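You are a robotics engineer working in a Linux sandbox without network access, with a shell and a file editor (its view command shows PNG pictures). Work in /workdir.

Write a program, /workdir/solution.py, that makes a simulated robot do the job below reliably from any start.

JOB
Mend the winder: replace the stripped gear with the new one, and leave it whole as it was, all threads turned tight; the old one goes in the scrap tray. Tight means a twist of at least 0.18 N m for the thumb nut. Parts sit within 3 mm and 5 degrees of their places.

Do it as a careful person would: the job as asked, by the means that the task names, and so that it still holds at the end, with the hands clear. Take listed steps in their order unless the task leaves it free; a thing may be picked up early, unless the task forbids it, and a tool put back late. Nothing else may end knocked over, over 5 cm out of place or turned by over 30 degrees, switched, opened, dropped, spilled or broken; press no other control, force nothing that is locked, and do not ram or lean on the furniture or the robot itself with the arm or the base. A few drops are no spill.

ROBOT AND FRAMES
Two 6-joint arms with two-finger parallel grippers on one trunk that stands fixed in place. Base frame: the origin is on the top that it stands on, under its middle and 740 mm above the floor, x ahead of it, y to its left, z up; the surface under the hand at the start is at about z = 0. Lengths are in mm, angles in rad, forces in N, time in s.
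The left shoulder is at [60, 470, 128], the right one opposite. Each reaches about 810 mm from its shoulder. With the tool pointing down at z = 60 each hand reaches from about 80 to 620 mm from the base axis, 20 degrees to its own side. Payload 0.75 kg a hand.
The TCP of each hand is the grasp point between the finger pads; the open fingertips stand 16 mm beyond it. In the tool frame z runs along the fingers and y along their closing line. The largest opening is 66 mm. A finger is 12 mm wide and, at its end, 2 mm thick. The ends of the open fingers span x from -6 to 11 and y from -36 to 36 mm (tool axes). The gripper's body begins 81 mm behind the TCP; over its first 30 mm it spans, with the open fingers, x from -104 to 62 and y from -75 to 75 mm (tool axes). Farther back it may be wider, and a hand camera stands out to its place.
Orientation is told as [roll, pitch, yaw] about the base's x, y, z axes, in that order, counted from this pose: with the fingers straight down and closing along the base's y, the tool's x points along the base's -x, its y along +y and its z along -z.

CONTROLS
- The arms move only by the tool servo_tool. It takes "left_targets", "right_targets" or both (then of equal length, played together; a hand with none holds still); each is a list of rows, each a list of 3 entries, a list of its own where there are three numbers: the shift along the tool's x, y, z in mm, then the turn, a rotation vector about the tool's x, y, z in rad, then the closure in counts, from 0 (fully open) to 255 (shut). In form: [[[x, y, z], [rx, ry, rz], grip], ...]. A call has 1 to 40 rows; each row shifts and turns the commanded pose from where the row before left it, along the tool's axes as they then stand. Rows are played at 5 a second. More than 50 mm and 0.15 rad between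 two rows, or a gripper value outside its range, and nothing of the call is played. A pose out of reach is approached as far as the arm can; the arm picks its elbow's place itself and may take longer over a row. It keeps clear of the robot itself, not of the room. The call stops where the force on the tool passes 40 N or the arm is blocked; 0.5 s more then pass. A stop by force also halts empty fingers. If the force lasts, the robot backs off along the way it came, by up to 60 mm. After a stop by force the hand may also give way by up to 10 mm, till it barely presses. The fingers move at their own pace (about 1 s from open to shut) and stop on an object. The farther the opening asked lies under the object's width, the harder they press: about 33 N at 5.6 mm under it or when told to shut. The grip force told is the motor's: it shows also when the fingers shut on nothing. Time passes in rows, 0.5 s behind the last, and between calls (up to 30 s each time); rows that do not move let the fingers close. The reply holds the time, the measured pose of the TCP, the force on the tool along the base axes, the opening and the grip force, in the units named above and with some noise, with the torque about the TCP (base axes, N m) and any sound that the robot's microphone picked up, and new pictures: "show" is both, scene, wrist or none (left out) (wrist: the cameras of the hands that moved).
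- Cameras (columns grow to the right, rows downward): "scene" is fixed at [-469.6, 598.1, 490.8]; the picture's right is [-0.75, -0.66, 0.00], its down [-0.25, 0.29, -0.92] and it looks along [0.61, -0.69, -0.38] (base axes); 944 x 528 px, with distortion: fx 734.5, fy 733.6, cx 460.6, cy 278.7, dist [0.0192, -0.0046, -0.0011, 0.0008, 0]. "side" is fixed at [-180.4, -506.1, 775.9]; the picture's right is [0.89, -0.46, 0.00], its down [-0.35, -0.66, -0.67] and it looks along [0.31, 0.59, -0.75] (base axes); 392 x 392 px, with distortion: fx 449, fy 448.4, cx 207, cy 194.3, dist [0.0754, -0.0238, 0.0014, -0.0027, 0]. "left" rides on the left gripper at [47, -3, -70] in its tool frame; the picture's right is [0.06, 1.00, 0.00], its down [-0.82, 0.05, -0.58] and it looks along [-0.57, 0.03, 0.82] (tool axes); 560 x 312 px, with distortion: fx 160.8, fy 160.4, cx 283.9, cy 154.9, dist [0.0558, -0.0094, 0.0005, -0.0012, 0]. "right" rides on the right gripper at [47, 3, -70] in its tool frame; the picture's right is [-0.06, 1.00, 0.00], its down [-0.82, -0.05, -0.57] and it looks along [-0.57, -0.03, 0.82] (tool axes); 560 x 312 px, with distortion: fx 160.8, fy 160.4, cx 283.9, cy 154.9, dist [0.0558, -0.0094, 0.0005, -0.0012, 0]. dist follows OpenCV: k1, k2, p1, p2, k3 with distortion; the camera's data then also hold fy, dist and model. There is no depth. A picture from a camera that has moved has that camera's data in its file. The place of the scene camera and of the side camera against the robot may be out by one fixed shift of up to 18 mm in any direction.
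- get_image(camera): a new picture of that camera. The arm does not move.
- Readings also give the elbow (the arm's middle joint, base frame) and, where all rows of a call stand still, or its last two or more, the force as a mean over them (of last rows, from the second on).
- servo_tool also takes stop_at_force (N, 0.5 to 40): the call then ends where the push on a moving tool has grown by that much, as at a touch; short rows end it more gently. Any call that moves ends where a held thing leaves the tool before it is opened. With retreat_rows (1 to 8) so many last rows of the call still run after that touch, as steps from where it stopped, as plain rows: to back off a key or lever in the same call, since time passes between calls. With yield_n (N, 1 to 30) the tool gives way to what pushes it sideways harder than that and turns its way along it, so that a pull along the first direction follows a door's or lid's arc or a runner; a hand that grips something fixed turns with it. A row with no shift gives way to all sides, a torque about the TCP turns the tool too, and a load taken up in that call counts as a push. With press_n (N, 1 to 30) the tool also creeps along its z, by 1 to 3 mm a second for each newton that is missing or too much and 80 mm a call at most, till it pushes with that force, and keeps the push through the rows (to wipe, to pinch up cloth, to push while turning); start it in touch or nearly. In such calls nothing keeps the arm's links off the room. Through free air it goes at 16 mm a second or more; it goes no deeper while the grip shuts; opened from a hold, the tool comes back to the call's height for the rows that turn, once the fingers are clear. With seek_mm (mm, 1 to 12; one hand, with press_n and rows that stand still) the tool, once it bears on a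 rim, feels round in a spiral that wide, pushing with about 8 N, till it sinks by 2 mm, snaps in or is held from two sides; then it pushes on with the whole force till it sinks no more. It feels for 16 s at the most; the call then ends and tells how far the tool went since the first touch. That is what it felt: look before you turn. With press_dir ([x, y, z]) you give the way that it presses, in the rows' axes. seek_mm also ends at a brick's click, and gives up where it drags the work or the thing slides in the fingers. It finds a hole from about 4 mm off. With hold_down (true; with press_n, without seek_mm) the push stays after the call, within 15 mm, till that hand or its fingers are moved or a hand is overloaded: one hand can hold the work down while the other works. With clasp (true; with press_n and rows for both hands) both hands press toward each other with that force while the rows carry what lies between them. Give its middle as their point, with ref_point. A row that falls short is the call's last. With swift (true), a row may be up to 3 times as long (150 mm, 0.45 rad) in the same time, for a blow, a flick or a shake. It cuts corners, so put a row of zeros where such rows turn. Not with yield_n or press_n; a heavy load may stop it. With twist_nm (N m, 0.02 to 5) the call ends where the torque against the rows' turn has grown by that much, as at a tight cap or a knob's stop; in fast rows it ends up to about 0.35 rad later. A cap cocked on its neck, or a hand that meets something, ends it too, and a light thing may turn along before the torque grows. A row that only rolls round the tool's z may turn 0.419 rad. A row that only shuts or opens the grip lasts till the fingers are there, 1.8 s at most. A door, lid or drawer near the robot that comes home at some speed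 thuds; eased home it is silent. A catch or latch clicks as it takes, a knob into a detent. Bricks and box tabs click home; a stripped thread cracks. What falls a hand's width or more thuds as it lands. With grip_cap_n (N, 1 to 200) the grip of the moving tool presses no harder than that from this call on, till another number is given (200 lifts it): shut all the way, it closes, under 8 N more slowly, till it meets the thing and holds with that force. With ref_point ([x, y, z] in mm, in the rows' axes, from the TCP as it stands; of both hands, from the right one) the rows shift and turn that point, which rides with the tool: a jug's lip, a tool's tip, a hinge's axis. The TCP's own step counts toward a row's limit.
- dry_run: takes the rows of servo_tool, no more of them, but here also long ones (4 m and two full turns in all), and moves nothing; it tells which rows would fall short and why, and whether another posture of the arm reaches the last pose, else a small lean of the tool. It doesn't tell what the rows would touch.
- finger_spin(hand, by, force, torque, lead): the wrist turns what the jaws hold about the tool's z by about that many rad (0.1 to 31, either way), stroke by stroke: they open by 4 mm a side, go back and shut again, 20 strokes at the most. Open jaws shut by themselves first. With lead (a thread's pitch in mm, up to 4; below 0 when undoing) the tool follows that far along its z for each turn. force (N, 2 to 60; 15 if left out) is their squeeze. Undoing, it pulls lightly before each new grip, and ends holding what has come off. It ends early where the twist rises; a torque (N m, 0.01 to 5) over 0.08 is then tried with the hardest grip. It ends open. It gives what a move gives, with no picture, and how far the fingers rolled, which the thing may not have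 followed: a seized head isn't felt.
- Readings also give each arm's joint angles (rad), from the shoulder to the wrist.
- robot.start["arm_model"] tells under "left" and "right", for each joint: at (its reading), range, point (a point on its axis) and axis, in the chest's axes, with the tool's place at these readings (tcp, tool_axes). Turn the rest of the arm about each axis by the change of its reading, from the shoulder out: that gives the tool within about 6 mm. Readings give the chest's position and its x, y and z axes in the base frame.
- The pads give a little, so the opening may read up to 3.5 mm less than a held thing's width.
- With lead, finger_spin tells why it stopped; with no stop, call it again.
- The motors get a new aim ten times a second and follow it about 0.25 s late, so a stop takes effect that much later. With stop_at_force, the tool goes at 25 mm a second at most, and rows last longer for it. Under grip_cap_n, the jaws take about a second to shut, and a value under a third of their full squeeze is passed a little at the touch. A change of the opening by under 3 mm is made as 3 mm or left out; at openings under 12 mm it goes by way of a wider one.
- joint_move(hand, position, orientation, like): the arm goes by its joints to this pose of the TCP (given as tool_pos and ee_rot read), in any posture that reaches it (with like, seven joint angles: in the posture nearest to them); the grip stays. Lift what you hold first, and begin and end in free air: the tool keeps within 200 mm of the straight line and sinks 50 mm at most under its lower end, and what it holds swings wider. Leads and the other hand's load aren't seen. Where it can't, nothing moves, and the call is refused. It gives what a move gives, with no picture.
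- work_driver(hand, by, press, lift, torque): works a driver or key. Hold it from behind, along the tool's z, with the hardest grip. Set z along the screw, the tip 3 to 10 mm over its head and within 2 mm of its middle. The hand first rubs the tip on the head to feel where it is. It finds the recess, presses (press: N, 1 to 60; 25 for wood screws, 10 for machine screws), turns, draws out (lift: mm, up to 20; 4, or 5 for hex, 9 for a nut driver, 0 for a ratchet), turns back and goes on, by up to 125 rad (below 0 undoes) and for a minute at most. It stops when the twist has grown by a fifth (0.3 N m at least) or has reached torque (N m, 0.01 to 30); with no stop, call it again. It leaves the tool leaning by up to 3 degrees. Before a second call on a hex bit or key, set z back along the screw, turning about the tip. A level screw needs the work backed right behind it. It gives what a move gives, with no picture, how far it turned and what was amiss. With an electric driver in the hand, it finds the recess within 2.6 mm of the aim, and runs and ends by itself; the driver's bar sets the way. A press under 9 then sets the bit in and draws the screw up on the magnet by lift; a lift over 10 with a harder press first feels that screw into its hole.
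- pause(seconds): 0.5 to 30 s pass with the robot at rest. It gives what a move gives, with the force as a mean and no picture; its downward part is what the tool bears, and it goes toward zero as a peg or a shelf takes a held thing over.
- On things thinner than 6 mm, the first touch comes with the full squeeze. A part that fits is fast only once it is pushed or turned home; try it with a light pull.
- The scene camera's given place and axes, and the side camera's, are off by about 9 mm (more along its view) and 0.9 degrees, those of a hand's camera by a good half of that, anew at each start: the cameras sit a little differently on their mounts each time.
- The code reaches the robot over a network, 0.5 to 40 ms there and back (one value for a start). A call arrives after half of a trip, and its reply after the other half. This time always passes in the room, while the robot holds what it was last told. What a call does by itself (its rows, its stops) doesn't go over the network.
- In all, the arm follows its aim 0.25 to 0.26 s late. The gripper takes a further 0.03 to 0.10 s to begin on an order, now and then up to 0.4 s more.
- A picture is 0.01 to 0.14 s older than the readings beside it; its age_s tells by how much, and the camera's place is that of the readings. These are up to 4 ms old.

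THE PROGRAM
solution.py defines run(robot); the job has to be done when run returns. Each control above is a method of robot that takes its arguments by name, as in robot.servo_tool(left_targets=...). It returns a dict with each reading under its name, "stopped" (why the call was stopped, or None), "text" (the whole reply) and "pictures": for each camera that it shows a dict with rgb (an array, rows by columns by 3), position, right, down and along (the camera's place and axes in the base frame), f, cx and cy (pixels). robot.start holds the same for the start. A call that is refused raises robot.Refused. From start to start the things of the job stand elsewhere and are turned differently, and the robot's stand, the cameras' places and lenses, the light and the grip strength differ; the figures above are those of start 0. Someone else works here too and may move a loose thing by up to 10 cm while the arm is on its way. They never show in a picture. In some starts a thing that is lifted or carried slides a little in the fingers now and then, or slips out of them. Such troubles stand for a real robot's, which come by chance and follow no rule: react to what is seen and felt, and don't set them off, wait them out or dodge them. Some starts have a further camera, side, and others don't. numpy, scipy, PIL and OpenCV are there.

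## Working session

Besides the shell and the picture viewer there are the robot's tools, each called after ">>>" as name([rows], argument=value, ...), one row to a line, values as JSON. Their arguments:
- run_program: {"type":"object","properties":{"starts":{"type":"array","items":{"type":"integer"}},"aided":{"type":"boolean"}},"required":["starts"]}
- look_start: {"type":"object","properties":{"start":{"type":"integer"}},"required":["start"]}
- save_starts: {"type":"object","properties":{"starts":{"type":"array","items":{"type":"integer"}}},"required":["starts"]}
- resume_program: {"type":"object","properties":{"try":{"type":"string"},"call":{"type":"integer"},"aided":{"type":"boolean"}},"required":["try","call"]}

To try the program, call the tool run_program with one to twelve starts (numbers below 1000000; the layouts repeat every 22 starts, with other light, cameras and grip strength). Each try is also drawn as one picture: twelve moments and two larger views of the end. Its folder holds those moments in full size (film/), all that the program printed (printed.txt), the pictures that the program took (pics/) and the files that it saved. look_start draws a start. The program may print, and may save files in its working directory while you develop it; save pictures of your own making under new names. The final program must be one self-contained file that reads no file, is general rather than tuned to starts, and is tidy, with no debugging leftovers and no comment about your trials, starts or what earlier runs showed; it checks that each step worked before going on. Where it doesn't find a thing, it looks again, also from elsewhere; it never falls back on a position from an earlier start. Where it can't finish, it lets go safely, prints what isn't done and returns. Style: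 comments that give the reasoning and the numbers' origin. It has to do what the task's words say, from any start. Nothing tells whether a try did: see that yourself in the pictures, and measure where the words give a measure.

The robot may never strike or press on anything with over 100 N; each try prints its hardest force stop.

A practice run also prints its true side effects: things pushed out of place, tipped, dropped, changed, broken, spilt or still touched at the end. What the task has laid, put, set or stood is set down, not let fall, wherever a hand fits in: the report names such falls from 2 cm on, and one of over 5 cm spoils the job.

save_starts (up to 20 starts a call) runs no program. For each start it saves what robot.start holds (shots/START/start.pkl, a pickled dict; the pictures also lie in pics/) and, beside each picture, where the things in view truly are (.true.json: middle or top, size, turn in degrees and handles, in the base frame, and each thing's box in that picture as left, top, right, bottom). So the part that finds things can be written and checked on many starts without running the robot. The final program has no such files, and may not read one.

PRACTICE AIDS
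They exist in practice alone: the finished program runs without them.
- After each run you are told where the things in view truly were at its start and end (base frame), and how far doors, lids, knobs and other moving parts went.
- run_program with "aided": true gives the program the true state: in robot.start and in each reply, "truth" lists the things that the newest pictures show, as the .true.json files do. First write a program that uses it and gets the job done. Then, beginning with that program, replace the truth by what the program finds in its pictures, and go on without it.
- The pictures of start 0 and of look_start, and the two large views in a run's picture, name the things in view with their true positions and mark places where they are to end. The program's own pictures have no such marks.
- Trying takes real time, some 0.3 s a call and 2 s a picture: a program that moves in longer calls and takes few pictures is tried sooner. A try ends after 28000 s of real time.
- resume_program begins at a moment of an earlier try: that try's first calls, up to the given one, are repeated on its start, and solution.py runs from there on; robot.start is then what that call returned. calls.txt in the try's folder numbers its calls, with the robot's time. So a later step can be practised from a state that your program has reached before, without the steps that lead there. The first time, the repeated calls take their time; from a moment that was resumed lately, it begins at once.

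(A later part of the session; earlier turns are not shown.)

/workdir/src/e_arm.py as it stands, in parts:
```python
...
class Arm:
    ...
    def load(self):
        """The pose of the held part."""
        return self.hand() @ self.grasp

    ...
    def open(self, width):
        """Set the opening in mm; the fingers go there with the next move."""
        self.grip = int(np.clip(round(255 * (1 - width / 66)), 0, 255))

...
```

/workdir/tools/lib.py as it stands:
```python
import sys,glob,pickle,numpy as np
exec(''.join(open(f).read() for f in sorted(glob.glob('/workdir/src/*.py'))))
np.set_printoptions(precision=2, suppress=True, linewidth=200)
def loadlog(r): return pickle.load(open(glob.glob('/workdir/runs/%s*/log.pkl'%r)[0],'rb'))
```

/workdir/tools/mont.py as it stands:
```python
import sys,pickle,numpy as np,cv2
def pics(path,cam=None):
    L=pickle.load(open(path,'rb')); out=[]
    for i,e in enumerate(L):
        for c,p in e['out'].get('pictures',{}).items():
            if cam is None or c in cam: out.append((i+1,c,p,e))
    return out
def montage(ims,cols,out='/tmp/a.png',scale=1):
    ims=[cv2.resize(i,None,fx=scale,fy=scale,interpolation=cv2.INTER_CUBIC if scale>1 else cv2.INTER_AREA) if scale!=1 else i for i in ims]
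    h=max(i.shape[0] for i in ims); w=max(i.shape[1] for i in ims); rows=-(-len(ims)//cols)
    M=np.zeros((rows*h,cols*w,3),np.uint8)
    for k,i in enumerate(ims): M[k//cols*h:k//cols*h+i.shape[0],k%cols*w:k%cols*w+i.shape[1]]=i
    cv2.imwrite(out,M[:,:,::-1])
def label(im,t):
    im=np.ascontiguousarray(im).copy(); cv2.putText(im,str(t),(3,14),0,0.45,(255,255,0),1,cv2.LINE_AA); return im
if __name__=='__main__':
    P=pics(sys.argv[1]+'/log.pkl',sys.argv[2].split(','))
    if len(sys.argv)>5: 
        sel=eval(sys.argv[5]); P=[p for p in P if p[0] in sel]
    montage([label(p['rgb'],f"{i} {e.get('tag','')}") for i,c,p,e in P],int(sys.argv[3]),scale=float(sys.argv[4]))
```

```bash
cd /workdir; cat tools/x_head.py; ls runs; cat /tmp/e.py; ls /tmp/src_old; cat tools/f1.py
```

```text
from scipy.optimize import minimize
def coarse(shot,bodies,blockers):
    C=shot.camera
    im=cv2.GaussianBlur(shot.image,(0,0),1); s=im.sum(2)+20; teal=np.clip((np.minimum(im[...,1],im[...,2])-im[...,0])/s/.1,0,1); wood=np.clip((im[...,0]-im[...,2])/s/.15,0,1)
    gx,gy=np.meshgrid(np.arange(-75,76,5.),np.arange(-140,141,5.)); gx=gx.ravel();gy=gy.ravel()
    cov=(abs(gx)<44)&(gy>-74)&(gy<104); pl=(abs(gx)<57)&(abs(gy)<124); P=np.c_[gx,gy,np.where(cov,44.5,16.5)]
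    ok=~hidden(C,P,bodies+blockers,0); P=P[ok];cov=cov[ok];pl=pl[ok]
    cam=lambda x:pose(C[:3,3]+x[:3],rotation(x[3:])@C[:3,:3])
    def sc(x):
        u=shot.project(apply(inverse(cam(x)),P)); t,w=shot.sample(u,teal),shot.sample(u,wood)
        return -(np.where(cov,t-w,np.where(pl,w-t,-w-t))).sum()+(x[3:]**2).sum()/.03**2
    x=min((np.r_[a,b,c,0,0,0] for a in range(-30,31,6) for b in range(-30,31,6) for c in(-12,0,12)),key=sc)
    S=np.r_[5,5,5,.03,.03,.03]; r=minimize(lambda y:sc(y*S),x/S,method='Powell',options=dict(xtol=.05,ftol=1e-4))
    return cam(r.x*S)
class X:
    def __init__(s,robot):
        s.r=robot; s.a=a=Arm(robot,'left'); c=robot.truth['thumb nut']['centre']; s.c=np.array([c[0],c[1],0]); a.base=upright(-c[0],-c[1],0)
        s.cone,s.crank,s.nut,s.cover=s.parts=winder_parts(); s.held=None; s.extra=[]
        a.mount,m=find_mount(Shot(robot.start['pictures']['left']),a.mount,a.width); say('mount',a.mount[:3,3],m)
    def look(s,first=False,tag=''):
        a=s.a; pic=a.reply.get('pictures',{}).get('left') if s.fresh() else None
        if pic is None: pic=s.r.get_image(camera='left')['pictures']['left']
        shot=Shot(pic); C0,before,slope=a.predict(); shot.camera=C0
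        bodies=[(PLATE+SHAFTS+s.extra,np.eye(4))]+[(p.solids,p.pose) for p in s.parts if p.fitted]
        blockers=[(finger_solids(a.width),a.hand())]
        if s.held: blockers.append((s.held.solids,a.hand()@s.grasp))
        start=C0
        if first: start=C0@inverse(coarse(shot,bodies,blockers))@C0
        fit=align(shot,lambda w:outline(shot,[(so,w@inverse(C0)@p) for so,p in bodies],blockers),start,C0,before,(5,3,2,1.5))
        h0=a.hand()
        if fit.match>.4: a.correct(untwist(inverse(fit.pose)@C0),before,fit.covariance,slope)
        h=a.hand(); shot.camera=h@a.mount; note(camera=shot.camera,hand=h,tag=tag,mount=a.mount,width=a.width); LOG[-1]['tag']=tag
        say('look',tag,'match %.2f n %d'%(fit.match,fit.count),'hand',h[:3,3],'moved',h[:3,3]-h0[:3,3],'tilt',np.degrees(rotvec(h[:3,:3]@hand_at(0,0,0,yaw_of(h))[:3,:3].T))[:2])
        return shot
    def fresh(s): return LOG[-1]['out'] is s.a.reply
    def st(s,t=''):
        a=s.a; say(t,'hand',a.hand()[:3,3],'yaw %.2f w %.1f gf %.1f'%(yaw_of(a.hand()),a.width,a.reply['left_grasp_force']),'F',a.force,'Tz %.2f'%a.torque[2],'aim-read',(a.aim[:3,3]-a.reading[:3,3]))
    def tr(s,n):
        t=s.r.truth.get(n); 
        if t: say('   truth',n,np.array(t['centre'])-s.c,t['yaw'],t['tilt'],t['foot_top_z'])
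    def H(s,x,y,z,yaw=0): return hand_at(x,y,z,yaw)@pose((-3,0,0))
    def pick(s,part,x,y,z,yaw,opening,above=50,cap=None,lift=60):
        a=s.a; a.grip=int(255*(1-opening/66)); g=s.H(x,y,z,yaw)
        a.move(raised(g,above),show=True); s.look(tag='above'); a.move(raised(g,above/3),step=15,show=True); s.look(tag='near'); a.settle(raised(g,above/3),within=(1,2,.02))
        a.move(g,step=10); a.settle(g,within=(.7,1,.015),tries=4); s.look(tag='at'); a.settle(g,within=(.7,1,.015),tries=4); s.st('open')
        a.set_grip(0,rest=3,show=True,**({'grip_cap_n':cap} if cap else {})); s.st('shut'); s.look(tag='shut')
        if lift:
            s.grasp=inverse(a.hand())@part.pose; s.held=part; part.fitted=False
            for dz in lift if isinstance(lift,tuple) else (lift,):
                a.move(raised(g,dz),step=8,show=True); s.st('lifted'); s.look(tag='lift'); s.tr(part.name)
    def park(s,x,y,yaw,height,opening):
        a=s.a; p=s.held; g=upright(x,y,0,yaw)@inverse(s.grasp); g=hand_at(*g[:3,3],yaw_of(g))
        a.move(raised(a.hand(),max(0,height-a.hand()[2,3])),raised(g,height-g[2,3])); a.move(raised(g,15),show=True); s.look(tag='park'); s.tr(p.name)
        a.move(raised(g,-2),step=5,show=True); s.st('down'); s.tr(p.name)
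        a.set_grip(opening,rest=2); p.pose=upright(x,y,0,yaw); s.held=None
        a.move(raised(g,height-g[2,3]),step=20,show=True); s.look(tag='parked'); s.tr(p.name)
def run(robot):
    try: main(Spy(robot))
    finally: pickle.dump(LOG,open('log.pkl','wb'))
003_start5
004_start13
004_start5
004_start7
005_start5
006_start5
007_start5
008_start5
009_start5
010_start5
011_start5
012_start5
013_start5
014_start5
015_start0
015_start1
015_start10
015_start13
015_start16
015_start17
015_start19
015_start21
015_start22
015_start3
015_start4
015_start9
RESUME=('013_start5',302)
def main(robot):
    x=X(robot); a=x.a
    h=a.hand(); a.move(raised(h,max(0,330-h[2,3])),hand_at(0,20,330),hand_at(0,20,260),show=True); x.look(True,'first')
    a.move(hand_at(0,30,210,.7),show=True); x.look(True,'b')
    x.pick(x.cone,0,-45,128,0,55,lift=(50,))
    x.park(-105,-150,0,190,55)
    x.pick(x.crank,0,60,84,1.3,45,lift=(40,))
    x.park(0,165,0,150,45)
    a.grip=int(255*(1-40/66)); a.move(hand_at(0,0,110,-1.5),show=True); x.look(tag='over nut')
    z=77
    for k in range(8):
        g=hand_at(0,0,z,-1.5); a.move(g,step=10,show=True); x.look(tag='k%d'%k); x.tr('thumb nut'); a.settle(g,within=(.7,1,.015),tries=4); x.st('open')
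        a.set_grip(0,rest=1)
        q=a.chain.solve(a.aim,a.q)
        for d in (.1,.2,2.7):
            q=q+[0,0,0,0,0,d]; a.play([q],rest=0); x.st('turned')
        a.set_grip(40,rest=1,show=True); x.look(tag='turned'); x.tr('thumb nut')
        t=robot.truth['thumb nut']; z=t['foot_top_z'][0]+18
        if z>82: break
        a.move(hand_at(0,0,z,0))

    for k in range(14):
        a.move(hand_at(0,0,z,0),hand_at(0,0,z,-1.5)); g=hand_at(0,0,z,-1.5); a.settle(g,within=(.9,1,.015),tries=2)
        a.set_grip(0,rest=1); z0=a.hand()[2,3]
        a.play([a.chain.solve(a.aim,a.q)+[0,0,0,0,0,3.0]],rest=0)
        a.move(raised(a.hand(),4),show=True); x.st('pull'); x.tr('thumb nut')
        if a.hand()[2,3]>z0+3 and robot.truth['thumb nut']['foot_top_z'][0]>z-18+2.5: break
        a.move(hand_at(0,0,z,1.5)); a.set_grip(40,rest=1); z=robot.truth['thumb nut']['foot_top_z'][0]+18
    x.nut.pose=upright(0,0,robot.truth['thumb nut']['foot_top_z'][0]); x.grasp=inverse(a.hand())@x.nut.pose; x.held=x.nut; x.nut.fitted=False
    a.move(raised(a.hand(),25),show=True); x.look(tag='nut off'); x.tr('thumb nut')
    x.park(-100,200,-1.0,130,40)
    x.pick(x.cover,0,0,62,0,45,lift=(10,40,70))
    robot.get_image(camera='scene'); SHAFTS.clear()
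    x.park(-125,40,0,150,45)
    for p in[(0,0,150,0),(0,0,100,0),(0,0,100,1.5),(0,0,100,-1.5),(30,30,110,0),(-40,0,90,0),(0,-60,180,-1.5),(0,-80,180,0),(0,-90,180,.7)]:
        a.move(hand_at(*p),show=True); x.look(tag=str(p))
    x.extra=[Round(6.85,(27,76),at=DRIVE_AT),Round(6.85,(27,70),at=SPINDLE_AT),Round(4,(40,56)),Round(3,(56,68))]
    old=Part('stripped gear',[Round(25,(0,9),rims=(False,False),sides=False),Round(11,(9,21))],upright(0,0,18)); x.parts.append(old); x.old=old
    a.move(hand_at(0,0,150,1.2))
    x.pick(old,0,0,46,1.2,40,above=60,lift=(25,58))
    for off in((0,0),(1.5,0),(0,3)):
        g=lambda z:upright(off[0],off[1],z)@inverse(x.grasp)
        a.move(g(78)); a.move(g(72),step=5); a.settle(g(72),tip=x.grasp[:3,3],tries=5); x.st('settled %s'%str(off)); say('foot',(a.hand()@x.grasp)[:3,3])
        for z in(62,50,35,17):
            a.move(g(z),step=4,learn=False,show=z in(62,17)); f=(a.hand()@x.grasp)[:3,3]; say('to',z,'foot',f,'F',a.force,a.torque); 
            if f[2]>z+3.5: x.tr(old.name); break
        x.tr(old.name)
        if f[2]>25:
            o=robot.servo_tool(left_targets=[[[0,0,0],[0,0,0],255]]*3,press_n=8,seek_mm=4,show='wrist'); a.read(o); a.forget_aim(); say('foot',(a.hand()@x.grasp)[:3,3],a.force); x.tr(old.name)
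        a.move(raised(a.hand(),80-(a.hand()@x.grasp)[2,3]),step=8,learn=False); x.st('up')
        if f[2]>25:
            e=Rotation.from_matrix(a.reading[:3,:3]@DOWN).as_euler('xyz'); a.aim=raised(a.reading,10)
            o=robot.joint_move(hand='left',position=a.aim[:3,3].tolist(),orientation=e.tolist()); a.read(o); x.st('joint_move')
    def foot(): return (a.hand()@x.grasp)[:3,3]
    def seek(n=8,mm=4):
        o=robot.servo_tool(left_targets=[[[0,0,0],[0,0,0],255]]*3,press_n=n,seek_mm=mm,show='wrist'); a.read(o); a.forget_aim(); say('foot',foot(),a.force,a.torque); x.tr(x.held.name if x.held is not x.cover else 'gear cover')
    def put(home,entry,first,n=8,yaw=0):
        g=lambda z:upright(home[0,3],home[1,3],z,yaw)@inverse(x.grasp)
        a.move(raised(a.hand(),max(0,entry+25-foot()[2])),g(entry+25),show=True); x.look(tag='over'); a.move(g(entry+4),step=8,show=True); x.look(tag='entry'); a.settle(g(entry+4),tip=x.grasp[:3,3],within=(.7,2,.015),tries=4); say('foot',foot())
        a.move(g(first),step=4,learn=False); say('foot',foot(),a.force)
        for k in range(3):
            seek(n)
            if foot()[2]<home[2,3]+1: break
    def leave(w,dz=70):
        p=x.held; x.held=None; p.pose=p.home; p.fitted=True; a.set_grip(w,rest=1); x.st('open'); a.move(raised(a.hand(),dz),step=15,show=True); x.look(tag='left'); x.tr(p.name if p is not x.cover else 'gear cover')
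    put(old.home,68,60,yaw=.157); leave(36,90)
    x.cover.pose=upright(-124,33,0); x.pick(x.cover,-124,33,45,0,45,lift=(100,))
    x.extra=x.extra[:2]
    put(x.cover.home,76,62); leave(45,70)
    x.extra=[Round(6.85,(43.5,76),at=DRIVE_AT),Round(6.85,(43.5,70),at=SPINDLE_AT)]; old.fitted=False
    def sync():
        o=robot.joint_move(hand='left',position=a.reply['left_tool_pos'],orientation=a.reply['left_ee_rot'],like=a.reply['left_joint angles']); a.read(o); a.forget_aim(); x.st('sync')
        a.band=np.array([[-6, 3], [-24, 7], [-8, 8], [-1, 8], [-6, 5], [-6, 1]]) / 1000
    def roll(d,step=.3,**k):
        n=int(abs(d)/step)+1; rows=[[[0,0,0],[0,0,d/n],a.grip]]*n; o=robot.servo_tool(left_targets=rows,**k); a.read(o)
        if o['stopped']: a.forget_aim()
        else: a.aim=a.aim@twist([0,0,0,0,0,d])
        return o['stopped']
    a.move(hand_at(-100,200,130,1.2)); sync()
    x.nut.pose=upright(-100,200,0); x.pick(x.nut,-100,200,18,1.2,42,lift=(100,)); assert a.width>20
    g=lambda z:upright(0,0,z,.3)@inverse(x.grasp)
    a.move(g(95),show=True); x.look(tag='over'); a.move(g(72),step=8,show=True); x.look(tag='entry'); a.settle(g(72),tip=x.grasp[:3,3],within=(.6,2,.015),tries=4); say('foot',foot())
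    a.move(g(63),step=4,learn=False); say('foot',foot(),a.force); x.tr('thumb nut'); say(a.band*1000)
    for k in range(18):
        s=roll(yaw_of(a.hand())+1.5,twist_nm=.25,show='wrist'); x.st('turned'); x.tr('thumb nut')
        if s: break
        z=robot.truth['thumb nut']['foot_top_z'][0]+18; assert 70<z<90
        a.set_grip(38,rest=0); roll(-3,step=.4); a.settle(hand_at(0,0,z,1.5),within=(1,1.5,.02),tries=2); a.set_grip(0,rest=0)
    for k in range(6):
        roll(.03); x.st('more')
    for k in range(3):
        roll(.2,show='wrist'); x.st('more'); x.tr('thumb nut')
    roll(-.05); a.set_grip(38)
    a.move(raised(a.hand(),60)); a.move(hand_at(0,100,140,0),hand_at(0,165,130,1.3),show=True); x.held=None; x.nut.fitted=True; x.nut.pose=upright(0,0,58.3); x.look(tag='c')
    def take(part,P,grasp,opening):
        g=P@grasp; back=lambda d:g@pose((0,0,-d)); a.grip=int(255*(1-opening/66))
        a.move(back(55),show=True); x.look(tag='above'); a.move(back(20),step=15,show=True); x.look(tag='near'); a.settle(back(20),within=(1,2,.02),tries=3)
        a.move(g,step=10); a.settle(g,within=(.8,1,.015),tries=4); a.set_grip(0,rest=1,show=True); x.st('shut'); x.look(tag='shut'); x.tr(part.name)
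        x.grasp=inverse(a.hand())@P; x.held=part; a.move(raised(a.hand(),100),step=15,show=True); x.look(tag='lift'); x.tr(part.name); assert a.width>15
    def push(part,entry,zs):
        g=lambda z:upright(part.home[0,3],part.home[1,3],z)@inverse(x.grasp)
        a.move(g(entry+25),show=True); x.look(tag='over'); x.tr(part.name); a.move(g(entry+5),step=8,show=True); x.look(tag='entry'); a.settle(g(entry+5),tip=x.grasp[:3,3],within=(.7,2,.015),tries=4); say('foot',foot()); x.tr(part.name)
        for z in zs:
            a.move(g(z),step=4,learn=False,show=True); say('to',z,'foot',foot(),a.force); x.tr(part.name)
            if foot()[2]>z+3.5 and foot()[2]>entry-3: seek(); sync()
        leave(45,60)
    t=robot.truth['crank']; R=rotation((0,0,np.radians(t['yaw']+90)))@rotation((-np.radians(t['tilt']),0,0)); P=pose(np.array(t['centre'])-x.c-R@[0,21,23.5],R); say(P)
    take(x.crank,P,x.H(0,0,20,1.3),42); push(x.crank,76,(70,64,61,57,52))
    t=robot.truth['yarn cone']; P=upright(*(np.array(t['centre'])-x.c)[:2],0); a.move(hand_at(0,0,190,.6),hand_at(*P[:2,3],190,0))
    take(x.cone,P,x.H(0,0,70,0),50); push(x.cone,70,(64,58,55,51,46))
a_math.py
b_shapes.py
c_parts.py
d_vision.py
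e_arm.py
f_look.py
from lib import *
from mont import montage,label
import time
class Rb: pass
def draw(im,shot,bodies,col):
    p,t,w=outline(shot,bodies,[])
    for u in shot.pixels(p): cv2.circle(im,(int(u[0]),int(u[1])),0,col,1)
ims=[]
for s in (1,3,4,10,17,19,21):
    L=pickle.load(open(f'/workdir/runs/015_start{s}/log.pkl','rb')); rb=Rb(); rb.start=L[0]['out']
    T={}
    for e in L:
        for t in e['out'].get('truth',[]): T[t['name']]=t
    a=Arm(rb,'left'); a.mount,m=find_mount(Shot(rb.start['pictures']['left']),a.mount,66)
    parts=[make_cover(),make_nut(),make_crank(),make_cone()]; fr=make_frame()
    def shifted(so,m):
        import copy; so=copy.deepcopy(so)
        if isinstance(so,Box): return Box(*np.c_[so.lo+m[:3,3],so.hi+m[:3,3]],so.colour)
        return Round(so.r,so.z+m[2,3],so.colour,at=so.centre[:2]+m[:2,3])
    whole=Thing('w',[shifted(so,p.home) for p in parts for so in p.solids if so.colour]+[fr.solids[0]])
    for i in(4,5,6):
        a.read(L[i]['out']); shot=Shot(L[i]['out']['pictures']['left']); shot.camera=a.hand()@a.mount
        covers=[(finger_solids(66),a.hand())]+robot_bodies(np.eye(4)); t0=time.time(); others=[]
        im=shot.image.astype(np.uint8).copy(); txt=f'{s} {i}'
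        for th,name in((whole,'thumb nut'),(make_leaflet(),'leaflet'),(make_tray(),'scrap tray'),(make_gear('g','white'),'new gear')):
            v=View(shot,covers,others); r=v.find(th,lambda f:[(0,f(0))])
            txt+=f' | {name[:7]}'
            if r:
                txt+=' %.2f %s %.0f'%(r[0][0],(r[0][1][:2,3]-T[name]['centre'][:2]).round(),np.degrees(yaw_of(r[0][1])))+' 2nd %.2f'%max([0]+[x for x,w in r if apart(w,r[0][1])>40])
                if r[0][0]>.45: draw(im,shot,[(th.solids,r[0][1])],(0,255,0)); covers=covers+[(th.bulk,r[0][1])]
        print(txt,'%.1fs'%(time.time()-t0)); ims.append(label(im,f'{s} {i}'))
        if i==5: 
            Ls=v.layers; col=dict(red=(255,0,0),yellow=(255,255,0),teal=(0,200,200),wood=(200,120,50),black=(0,0,160),white=(255,255,255))
            ims.append(sum(Ls[k][...,None]*np.array(c) for k,c in col.items()).clip(0,255).astype(np.uint8))
montage(ims,4,scale=.85)
```

```bash
cd /workdir && ls runs/014_start5 && cat runs/014_start5/calls.txt | head -150 && cat runs/014_start5/printed.txt | head -150
```

```text
calls.txt
film
film.png
log.pkl
pics
printed.txt
solution.py
1 3.7 s servo_tool
2 6.4 s servo_tool
3 9.1 s servo_tool
4 10.8 s servo_tool
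5 12.4 s servo_tool
6 13.3 s servo_tool
7 13.4 s get_image
8 14.9 s servo_tool
9 17.5 s servo_tool
10 19.9 s servo_tool
11 21.8 s servo_tool
12 23.8 s servo_tool
13 25.4 s servo_tool
14 27.9 s servo_tool
15 31.5 s servo_tool
16 33.2 s servo_tool
17 34.2 s servo_tool
18 35.7 s servo_tool
19 35.8 s get_image
20 37.3 s servo_tool
21 39.5 s servo_tool
22 42.0 s servo_tool
23 44.0 s servo_tool
24 46.0 s servo_tool
25 47.1 s servo_tool
26 49.6 s servo_tool
27 56.0 s servo_tool
28 58.0 s servo_tool
29 59.0 s servo_tool
30 59.9 s servo_tool
31 60.8 s servo_tool
32 61.8 s servo_tool
33 62.9 s servo_tool
34 63.6 s servo_tool
35 64.5 s servo_tool
36 68.9 s servo_tool
37 69.8 s servo_tool
38 73.8 s servo_tool
39 77.7 s servo_tool
40 78.7 s servo_tool
41 79.6 s servo_tool
42 80.5 s servo_tool
43 81.7 s servo_tool
44 82.4 s servo_tool
45 83.3 s servo_tool
46 87.7 s servo_tool
47 88.6 s servo_tool
48 92.6 s servo_tool
49 96.5 s servo_tool
50 97.5 s servo_tool
51 98.4 s servo_tool
52 99.3 s servo_tool
53 100.3 s servo_tool
54 101.2 s servo_tool
55 101.9 s servo_tool
56 102.8 s servo_tool
57 107.2 s servo_tool
58 108.5 s servo_tool
59 112.5 s servo_tool
60 116.4 s servo_tool
61 117.4 s servo_tool
62 118.3 s servo_tool
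63 119.3 s servo_tool
64 120.0 s servo_tool
65 120.9 s servo_tool
66 125.2 s servo_tool
67 126.2 s servo_tool
68 130.1 s servo_tool
69 134.1 s servo_tool
70 135.2 s servo_tool
71 136.0 s servo_tool
72 136.9 s servo_tool
73 141.3 s servo_tool
74 142.2 s servo_tool
75 146.2 s servo_tool
76 150.2 s servo_tool
77 151.1 s servo_tool
78 152.2 s servo_tool
79 153.0 s servo_tool
80 153.9 s servo_tool
81 158.2 s servo_tool
82 159.2 s servo_tool
83 163.1 s servo_tool
84 167.1 s servo_tool
85 168.1 s servo_tool
86 169.0 s servo_tool
87 169.9 s servo_tool
88 170.8 s servo_tool
89 171.8 s servo_tool
90 172.5 s servo_tool
91 173.4 s servo_tool
92 177.8 s servo_tool
93 178.7 s servo_tool
94 182.7 s servo_tool
95 186.6 s servo_tool
96 187.6 s servo_tool
97 188.3 s servo_tool
98 189.2 s servo_tool
99 193.6 s servo_tool
100 194.5 s servo_tool
101 200.3 s servo_tool
102 204.5 s servo_tool
103 205.6 s servo_tool
104 210.3 s servo_tool
105 211.5 s servo_tool
106 212.6 s servo_tool
107 213.5 s servo_tool
108 220.5 s servo_tool
109 221.4 s servo_tool
110 222.4 s servo_tool
111 223.5 s servo_tool
112 228.2 s servo_tool
113 229.4 s servo_tool
114 230.5 s servo_tool
115 231.4 s servo_tool
116 238.4 s servo_tool
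117 239.3 s servo_tool
118 240.2 s servo_tool
119 241.4 s servo_tool
120 246.1 s servo_tool
121 247.2 s servo_tool
122 248.4 s servo_tool
123 249.3 s servo_tool
124 256.2 s servo_tool
125 257.2 s servo_tool
126 258.1 s servo_tool
127 259.2 s servo_tool
128 264.0 s servo_tool
129 265.1 s servo_tool
130 266.3 s servo_tool
131 267.2 s servo_tool
132 274.1 s servo_tool
133 275.1 s servo_tool
134 276.1 s servo_tool
135 277.4 s servo_tool
136 282.1 s servo_tool
137 283.3 s servo_tool
138 284.4 s servo_tool
139 287.8 s servo_tool
140 289.7 s servo_tool
141 291.7 s servo_tool
142 292.8 s servo_tool
143 295.2 s servo_tool
144 297.9 s servo_tool
145 299.5 s servo_tool
146 300.5 s servo_tool
147 301.4 s servo_tool
148 302.3 s servo_tool
149 303.3 s servo_tool
150 304.8 s servo_tool
[304] look c match 0.79 n 104 hand [ -4.07 163.14 134.08] moved [-0.43 -0.51 -0.1 ] tilt [-1.09 -0.78]
[304] [[  1.     0.     0.    -1.  ]
 [  0.     0.96   0.29 168.05]
 [  0.    -0.29   0.96   3.67]
 [  0.     0.     0.     1.  ]]
[305] look above match 0.78 n 117 hand [ -1.25 190.19  78.33] moved [-0.25 -0.38  0.27] tilt [-18.02  -0.83]
[306] look near match 0.80 n 107 hand [ -1.38 178.06  44.16] moved [-0.03 -0.13 -0.01] tilt [-17.53  -0.64]
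[312] shut hand [  1.03 177.22  22.12] yaw 1.32 w 22.6 gf 33.3 F [-0.1 -0.3  0.4] Tz 0.07 aim-read [4.27 3.22 1.35]
[312] look shut match 0.86 n 85 hand [  0.91 177.06  22.23] moved [-0.19 -0.26  0.15] tilt [-17.01  -0.75]
[312]    truth crank [  0. 195.  20.] -88.0 17 [-13.0, 52.0]
[313] look lift match 0.61 n 148 hand [  0.89 181.98 123.1 ] moved [0.41 0.16 0.3 ] tilt [-16.78  -1.46]
[313]    truth crank [  0. 200. 120.] -88.0 17 [88.0, 153.0]
[314] look over match 0.72 n 156 hand [  6.97  66.07 121.46] moved [-0.16  0.29  0.27] tilt [ 0.4  -0.72]
[314]    truth crank [  6.  83. 125.] -88.0 3 [100.0, 149.0]
[315] look entry match 0.70 n 122 hand [  4.29  61.97 103.4 ] moved [ 0.23 -0.33  0.27] tilt [ 0.6  -0.73]
[319] foot [-0.27 61.54 80.48]
[319]    truth crank [  1.  82. 104.] -88.0 3 [79.0, 129.0]
[320] to 70 foot [ 0.79 60.68 70.76] [ 0.8 -0.5  5.2]
[320]    truth crank [ 2. 81. 94.] -89.0 2 [70.0, 118.0]
[321] to 64 foot [ 0.63 59.98 65.88] [ 0.4 -3.4 11.9]
[321]    truth crank [ 1. 81. 89.] -88.0 2 [65.0, 113.0]
[322] to 61 foot [ 0.36 59.54 65.6 ] [ 0.6  0.4 16.8]
[322]    truth crank [ 1. 80. 89.] -88.0 1 [65.0, 113.0]
[323] to 57 foot [ 0.1  59.28 65.04] [-2.8  0.  23.1]
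[323]    truth crank [ 0. 80. 89.] -87.0 1 [65.0, 113.0]
[324]   > heard: snap
[324] to 52 foot [-0.38 59.6  63.17] [-2.6  1.6 31.2]
[324]    truth crank [-1. 81. 88.] -85.0 1 [64.0, 112.0]
[325] open hand [ 2.51 63.51 72.98] yaw 1.30 w 44.8 gf 0.1 F [-0.6 -1.9  5.6] Tz 0.07 aim-read [ 1.79  4.07 -6.13]
[326] look left match 0.59 n 288 hand [  4.01  64.86 134.02] moved [-0.06 -0.09 -0.27] tilt [ 0.19 -0.8 ]
[326]    truth crank [-2. 81. 88.] -85.0 0 [64.0, 111.0]
[328] look above match 0.68 n 220 hand [ -94.39 -151.55  118.09] moved [ 0.06 -0.52  0.23] tilt [ 1.01 -0.53]
[329] look near match 0.59 n 156 hand [ -98.41 -152.15   88.15] moved [-0.27 -0.26 -0.1 ] tilt [ 0.19 -0.45]
[338] shut hand [ -99.32 -152.17   75.15] yaw -0.00 w 30.4 gf 33.3 F [ 1.3 -8.1 -0.4] Tz -0.05 aim-read [-3.87  2.   17.79]
[338] look shut match 0.57 n 99 hand [ -99.45 -151.87   75.17] moved [-0.15  0.23  0.02] tilt [-0.49 -0.37]
[338]    truth yarn cone [-104. -151.   41.] -90.0 1 [0.0, 82.0]
[339] look lift match 0.91 n 189 hand [ -96.68 -154.38  180.49] moved [ 0.22 -0.03  0.1 ] tilt [-1.03 -0.59]
[339]    truth yarn cone [-101. -155.  146.] -90.0 1 [105.0, 187.0]
[340] look over match 0.72 n 446 hand [  5.84 -42.93 172.34] moved [-0.11  0.12 -0.05] tilt [-1.54 -0.35]
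[340]    truth yarn cone [  1. -44. 138.] -89.0 0 [98.0, 179.0]
[341] look entry match 0.66 n 423 hand [  1.08 -44.27 153.44] moved [ 0.03 -0.05 -0.19] tilt [-1.14 -0.45]
[345] foot [  0.13 -44.21  75.06]
[345]    truth yarn cone [ -1. -46. 116.] -90.0 1 [75.0, 158.0]
[346] to 64 foot [  0.74 -42.51  61.28] [ 0.3 -3.   5.8]
[346]    truth yarn cone [  1. -45. 103.] -89.0 2 [61.0, 144.0]
[347] to 58 foot [  0.1  -43.84  58.42] [  8.3 -15.4   7.8]
[347]    truth yarn cone [  0. -46. 100.] -90.0 1 [59.0, 141.0]
[348] to 55 foot [  0.04 -44.51  58.37] [  5.  -10.7  18.7]
[348]    truth yarn cone [  0. -46. 100.] -90.0 1 [59.0, 141.0]
[349] to 51 foot [  0.32 -44.82  58.27] [ 4.8 -7.5 22.6]
[349]    truth yarn cone [  0. -47. 100.] -90.0 1 [59.0, 141.0]
[350] to 46 foot [  0.52 -45.05  58.21] [ 2.8 -3.8 27.6]
[350]    truth yarn cone [  0. -47. 100.] -90.0 0 [59.0, 140.0]
[351] open hand [  4.28 -45.88 118.18] yaw -0.00 w 45.2 gf 0.0 F [ 1.1 -2.5  4.7] Tz 0.00 aim-read [-1.02  3.43 -6.71]
[352] look left match 0.68 n 680 hand [  3.76 -46.4  183.35] moved [-0.45  0.05 -0.1 ] tilt [-0.56 -0.16]
[352]    truth yarn cone [  0. -45. 100.] -90.0 0 [59.0, 140.0]
```

View /workdir/start0/pics/000_scene.png

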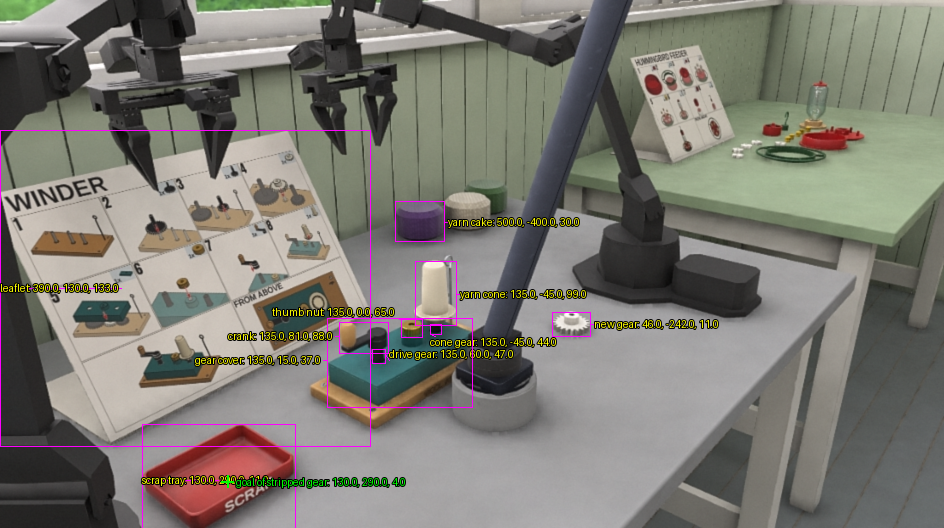

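```bash
cd /workdir && cat start0/pics/000_scene.true.json 2>/dev/null | head -60; ls shots/0 shots/0/pics; python3 - <<'E'
import pickle,glob,json
for s in range(22):
    T={}
    for f in glob.glob(f'shots/{s}/pics/*.true.json'):
        d=json.load(open(f))
        d=d if isinstance(d,list) else d.get('things',d)
        for t in d: T[t['name']]=t
    st=pickle.load(open(f'shots/{s}/start.pkl','rb'))
    print(s,{k[:8]:[round(x) for x in v.get('centre',v.get('top',[0,0]))[:2]] for k,v in T.items() if k in('thumb nut','new gear','scrap tray','leaflet')}, [round(x) for x in st['left_tool_pos']],[round(x) for x in st['right_tool_pos']], list(st['pictures']))
print(T.keys()); print(T['new gear'])
E
```

```text
shots/0:
pics
start.pkl

shots/0/pics:
000_left.json
000_left.png
000_left.true.json
000_right.json
000_right.png
000_right.true.json
000_scene.json
000_scene.png
000_scene.true.json
000_side.json
000_side.png
000_side.true.json
0 {'new gear': [46, -242], 'thumb nu': [135, 0], 'leaflet': [390, 130], 'scrap tr': [130, 290]} [297, 192, 282] [339, -104, 261] ['scene', 'right', 'left', 'side']
1 {'new gear': [131, -38], 'thumb nu': [285, 100], 'scrap tr': [280, 390], 'leaflet': [546, 288]} [325, 432, 331] [300, -470, 326] ['scene', 'right', 'left', 'side']
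2 {'new gear': [101, 73], 'thumb nu': [285, 100], 'scrap tr': [280, 390], 'leaflet': [555, 255]} [318, 330, 262] [301, -470, 326] ['scene', 'right', 'left', 'side']
3 {'new gear': [130, -173], 'thumb nu': [235, 100], 'leaflet': [422, 244], 'scrap tr': [230, 390]} [306, 383, 289] [301, -470, 326] ['scene', 'right', 'left', 'side']
4 {'new gear': [287, -78], 'thumb nu': [235, 200], 'scrap tr': [230, 490], 'leaflet': [449, 177]} [303, 391, 263] [301, -469, 326] ['scene', 'right', 'left', 'side']
5 {'new gear': [307, -101], 'thumb nu': [235, 100], 'scrap tr': [230, 390], 'leaflet': [535, 228]} [295, 297, 353] [300, -470, 326] ['scene', 'right', 'left', 'side']
6 {'new gear': [194, -73], 'thumb nu': [235, 150], 'scrap tr': [230, 440], 'leaflet': [531, 248]} [228, 351, 380] [301, -470, 326] ['scene', 'right', 'left', 'side']
7 {'new gear': [294, -12], 'thumb nu': [285, 200], 'scrap tr': [280, 490], 'leaflet': [573, 222]} [258, 365, 348] [301, -470, 326] ['scene', 'right', 'left', 'side']
8 {'new gear': [240, -125], 'thumb nu': [285, 150], 'scrap tr': [280, 440], 'leaflet': [500, 300]} [298, 412, 263] [300, -470, 326] ['scene', 'right', 'left', 'side']
9 {'new gear': [215, -167], 'thumb nu': [285, 50], 'leaflet': [492, 286], 'scrap tr': [280, 340]} [302, 186, 262] [349, -62, 260] ['scene', 'right', 'left', 'side']
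10 {'new gear': [83, 199], 'thumb nu': [235, 100], 'leaflet': [417, 214], 'scrap tr': [230, 390]} [307, 344, 263] [301, -470, 326] ['scene', 'right', 'left', 'side']
11 {'new gear': [251, -83], 'thumb nu': [285, 150], 'scrap tr': [280, 440]} [249, 387, 388] [300, -470, 326] ['scene', 'right', 'left', 'side']
12 {'new gear': [167, -16], 'thumb nu': [235, 200], 'scrap tr': [230, 490], 'leaflet': [456, 244]} [332, 488, 325] [301, -470, 326] ['scene', 'right', 'left', 'side']
13 {'new gear': [239, -108], 'thumb nu': [135, 0], 'leaflet': [344, 176], 'scrap tr': [130, 290]} [299, 190, 262] [342, -94, 260] ['scene', 'right', 'left', 'side']
14 {'new gear': [135, -220], 'thumb nu': [235, 50], 'leaflet': [463, 216], 'scrap tr': [230, 340]} [368, 340, 262] [289, -30, 260] ['scene', 'right', 'left', 'side']
15 {'new gear': [125, 14], 'thumb nu': [285, 150], 'scrap tr': [280, 440], 'leaflet': [508, 288]} [346, 463, 321] [301, -470, 326] ['scene', 'right', 'left', 'side']
16 {'new gear': [203, -205], 'thumb nu': [135, 0], 'leaflet': [456, 218], 'scrap tr': [130, 290]} [318, 158, 261] [338, -108, 260] ['scene', 'right', 'left', 'side']
17 {'new gear': [117, 39], 'thumb nu': [235, 150], 'scrap tr': [230, 440], 'leaflet': [467, 170]} [391, 419, 292] [301, -470, 326] ['scene', 'right', 'left', 'side']
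18 {'new gear': [143, -187], 'thumb nu': [235, 100], 'scrap tr': [230, 390], 'leaflet': [483, 199]} [347, 457, 333] [301, -470, 326] ['scene', 'right', 'left', 'side']
19 {'new gear': [234, -78], 'thumb nu': [285, 150], 'scrap tr': [280, 440], 'leaflet': [509, 368]} [329, 503, 285] [301, -470, 326] ['scene', 'right', 'left', 'side']
20 {'new gear': [143, -25], 'thumb nu': [235, 200], 'leaflet': [447, 227], 'scrap tr': [230, 490]} [285, 306, 333] [301, -470, 326] ['scene', 'right', 'left', 'side']
21 {'new gear': [96, 66], 'thumb nu': [235, 100], 'scrap tr': [230, 390], 'leaflet': [461, 153]} [291, 383, 296] [301, -470, 326] ['scene', 'right', 'left', 'side']
dict_keys(['drive gear', 'cone gear', 'new gear', 'gear cover', 'thumb nut', 'crank', 'yarn cone', 'winder scrap', 'scrap tray', 'leaflet', 'yarn cake'])
{'name': 'new gear', 'centre': [96.0, 66.0, 11.0], 'size': [48.0, 48.0, 22.0], 'yaw': -100.0, 'tilt': 0, 'foot_top_z': [0.0, 22.0]}
```

```bash
cd /workdir && grep -h -E "pull|truth thumb" runs/007_start5/printed.txt runs/008_start5/printed.txt runs/006_start5/printed.txt | head -40; echo; grep -E "turned|more|foot|>|thumb" runs/013_start5/printed.txt | cut -c1-200 | head -90; grep -h "turned" runs/005_start5/printed.txt | head -12
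```

```text
[28]    truth thumb nut [ 0.  0. 65.] -90.0 0 [59.0, 71.0]
[37]    truth thumb nut [ 0.  0. 65.] 84.0 0 [59.0, 71.0]
[39]    truth thumb nut [ 0.  0. 65.] 84.0 0 [59.0, 71.0]
[47]    truth thumb nut [ 0.  0. 66.] -103.0 0 [60.0, 72.0]
[49]    truth thumb nut [ 0.  0. 66.] -103.0 0 [60.0, 72.0]
[58]    truth thumb nut [ 0.  0. 66.] 69.0 0 [60.0, 72.0]
[60]    truth thumb nut [ 0.  0. 66.] 69.0 0 [60.0, 72.0]
[67]    truth thumb nut [ 0.  0. 67.] -120.0 0 [61.0, 73.0]
[69]    truth thumb nut [ 0.  0. 67.] -120.0 0 [61.0, 73.0]
[74]    truth thumb nut [ 0.  0. 68.] 52.0 0 [62.0, 74.0]
[76]    truth thumb nut [ 0.  0. 68.] 52.0 0 [62.0, 74.0]
[82]    truth thumb nut [ 0.  0. 68.] -135.0 0 [62.0, 74.0]
[84]    truth thumb nut [ 0.  0. 68.] -135.0 0 [62.0, 74.0]
[93]    truth thumb nut [ 0.  0. 69.] 37.0 0 [63.0, 75.0]
[95]    truth thumb nut [ 0.  0. 69.] 37.0 0 [63.0, 75.0]
[100]    truth thumb nut [ 0.  0. 69.] -152.0 0 [63.0, 75.0]
[105] pull hand [-0.08  0.34 82.4 ] yaw 1.49 w 24.8 gf 33.1 F [ -3.6   9.3 -18.6] Tz -0.05 aim-read [-0.09 -3.95 18.13]
[105]    truth thumb nut [ 0.  0. 70.] 17.0 0 [64.0, 76.0]
[113] pull hand [-0.33 -0.38 80.93] yaw 1.48 w 24.8 gf 33.2 F [ -3.6   9.3 -23.3] Tz -0.02 aim-read [-0.69 -3.8  18.99]
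[113]    truth thumb nut [ 0.  0. 71.] -169.0 0 [65.0, 77.0]
[121] pull hand [-0.35 -0.07 87.01] yaw 1.49 w 24.8 gf 32.6 F [ -4.1   8.2 -23. ] Tz -0.06 aim-read [-0.81 -3.57 19.73]
[121]    truth thumb nut [ 0.  0. 71.] 10.0 0 [65.0, 77.0]
[129] pull hand [-0.3   0.94 86.75] yaw 1.50 w 25.0 gf 33.2 F [ -2.1   7.7 -22.2] Tz -0.04 aim-read [-1.3  -4.17 18.1 ]
[129]    truth thumb nut [ 0.  0. 72.] -170.0 0 [66.0, 78.0]
[137] pull hand [ 0.44 -1.56 92.79] yaw 1.49 w 25.4 gf 33.3 F [ 2.6 -7.4 -4.2] Tz 0.05 aim-read [-2.65 -2.29 14.02]
[137]    truth thumb nut [ 1. -2. 80.] 4.0 0 [74.0, 86.0]
[138]    truth thumb nut [  1.  -2. 105.] 4.0 0 [99.0, 111.0]
[140]    truth thumb nut [-100.  199.   22.] -53.0 0 [16.0, 28.0]
[141]    truth thumb nut [-100.  200.    6.] -52.0 0 [0.0, 12.0]
[143]    truth thumb nut [-100.  200.    6.] -52.0 0 [0.0, 12.0]
[35]    truth thumb nut [ 0.  0. 65.] 0.0 0 [59.0, 71.0]

[250]    truth thumb nut [-99. 200. 105.] -48.0 0 [99.0, 111.0]
[256] foot [-0.68  0.96 71.02]
[257] foot [-0.88 -1.35 65.38] [ 2.8 -6.1 15.5]
[257]    truth thumb nut [ 0.  0. 72.] -22.0 0 [66.0, 78.0]
[258] turned hand [ 0.5  -0.62 83.03] yaw -1.49 w 24.6 gf 32.8 F [-0.4 -5.9  6.9] Tz 0.01 aim-read [ 1.4   3.52 -1.38]
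[258]    truth thumb nut [ 0.  0. 71.] 167.0 0 [65.0, 77.0]
[262] turned hand [ 0.13  1.36 83.73] yaw -1.49 w 25.4 gf 33.2 F [-2.1  3.5  6.1] Tz 0.09 aim-read [ 0.5  -2.42  1.18]
[262]    truth thumb nut [ 0.  0. 71.] -3.0 0 [65.0, 77.0]
[264] turned hand [ 0.48  0.27 82.36] yaw -1.47 w 25.8 gf 32.8 F [-2.7  4.4  2.3] Tz 0.12 aim-read [ 0.2  -1.32  2.58]
[264]    truth thumb nut [ 0.  0. 70.] -169.0 0 [64.0, 76.0]
[266] turned hand [ 0.56  0.48 80.4 ] yaw -1.47 w 24.8 gf 32.7 F [-1.7  5.8  0.1] Tz 0.09 aim-read [ 0.1  -1.52  4.48]
[266]    truth thumb nut [ 0.  0. 70.] 22.0 0 [64.0, 76.0]
[269] turned hand [ 0.24  0.38 80.59] yaw -1.49 w 25.2 gf 32.9 F [ 1.9 -5.3 -0.7] Tz 0.11 aim-read [ 2.34 -3.72 14.99]
[269]    truth thumb nut [ 0.  0. 69.] -150.0 0 [63.0, 75.0]
[273] turned hand [ 0.53 -0.57 81.31] yaw -1.49 w 25.8 gf 33.0 F [-1.3  5.4 -2.5] Tz 0.06 aim-read [ 0.02 -0.9   7.88]
[273]    truth thumb nut [ 0.  0. 68.] 43.0 0 [62.0, 75.0]
[277] turned hand [ 0.26  0.71 78.08] yaw -1.49 w 24.8 gf 32.6 F [-0.8  2.2 -8. ] Tz -0.01 aim-read [ 0.45 -4.37 17.57]
[277]    truth thumb nut [ 0.  0. 68.] -125.0 0 [62.0, 74.0]
[279] turned hand [ 0.14  0.42 79.07] yaw -1.48 w 25.0 gf 32.7 F [ 1.3 -1.  -5.1] Tz 0.00 aim-read [ 0.55 -4.07 16.57]
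[279]    truth thumb nut [ 0.  0. 67.] 64.0 0 [61.0, 73.0]
[281] turned hand [ 0.35  0.42 79.29] yaw -1.48 w 25.8 gf 32.7 F [ 1.6 -1.3 -3.8] Tz 0.08 aim-read [ 0.35 -4.07 16.37]
[281]    truth thumb nut [ 0.  0. 67.] -105.0 0 [61.0, 73.0]
[283] turned hand [ 0.44  1.11 79.88] yaw -1.48 w 24.8 gf 33.1 F [ 3.7 -5.5 -1.2] Tz 0.13 aim-read [ 0.25 -4.77 15.77]
[283]    truth thumb nut [ 0.  0. 66.] 91.0 0 [60.0, 72.0]
[286] turned hand [ 0.31  0.91 78.63] yaw -1.49 w 25.2 gf 33.1 F [-7.6 14.   2.7] Tz 0.05 aim-read [ 1.46 -2.76  1.95]
[286]    truth thumb nut [ 0.  0. 66.] -78.0 0 [60.0, 72.0]
[288] turned hand [ 0.44  0.02 76.11] yaw -1.48 w 25.8 gf 32.8 F [-6.  10.3  0.6] Tz 0.04 aim-read [ 1.36 -1.86  4.45]
[288]    truth thumb nut [ 0.  0. 65.] 113.0 0 [59.0, 71.0]
[291]   > stopped in row 11 (left hand): the torque grew by the amount asked; the commanded pose is now the measured one
[291] turned hand [ 0.01  1.4  77.6 ] yaw -1.24 w 25.0 gf 33.3 F [ 3.  -4.3  3.3] Tz -0.17 aim-read [0. 0. 0.]
[291]    truth thumb nut [ 0.  0. 64.] -32.0 0 [58.0, 70.0]
[292] more hand [ 0.11  1.3  77.6 ] yaw -1.23 w 24.8 gf 32.6 F [-2.5  4.4  0.3] Tz 0.25 aim-read [-0.1  0.1  0. ]
[293] more hand [ 0.11  1.3  77.6 ] yaw -1.25 w 24.8 gf 32.9 F [-2.1  1.9  0. ] Tz 0.45 aim-read [-0.1  0.1  0. ]
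[294] more hand [ 0.12  1.28 77.61] yaw -1.27 w 24.8 gf 33.2 F [-1.1  1.3  0. ] Tz 0.48 aim-read [-0.1  0.1  0. ]
[295] more hand [ 0.12  1.37 77.62] yaw -1.30 w 25.0 gf 32.1 F [-2.4  0.7  0.3] Tz 0.51 aim-read [-0.1  0.   0. ]
[296] more hand [ 0.11  1.56 77.62] yaw -1.33 w 25.2 gf 32.8 F [-2.3  0.   2.7] Tz 0.50 aim-read [-0.1 -0.2  0. ]
[297] more hand [ 0.1   1.75 77.61] yaw -1.36 w 25.2 gf 32.9 F [-4.2  5.4  0.9] Tz 0.49 aim-read [-0.1 -0.4  0. ]
[298] more hand [ 0.71  3.43 77.31] yaw -1.57 w 25.4 gf 32.8 F [-1.3  2.6  8.5] Tz 0.37 aim-read [-0.8 -2.1  0.2]
[298]    truth thumb nut [ 0.  0. 64.] -33.0 0 [58.0, 70.0]
[299] more hand [ 1.55  5.2  77.46] yaw -1.75 w 24.4 gf 33.3 F [-3.7 10.7  5.9] Tz 0.56 aim-read [-1.7 -3.9  0. ]
[299]    truth thumb nut [ 0.  0. 64.] -33.0 0 [58.0, 70.0]
[300] more hand [ 3.83  8.14 77.2 ] yaw -1.98 w 22.0 gf 32.9 F [1.9 6.  7.6] Tz 0.07 aim-read [-4.1 -6.8  0.1]
[300]    truth thumb nut [ 0.  0. 64.] -33.0 0 [58.0, 70.0]
```

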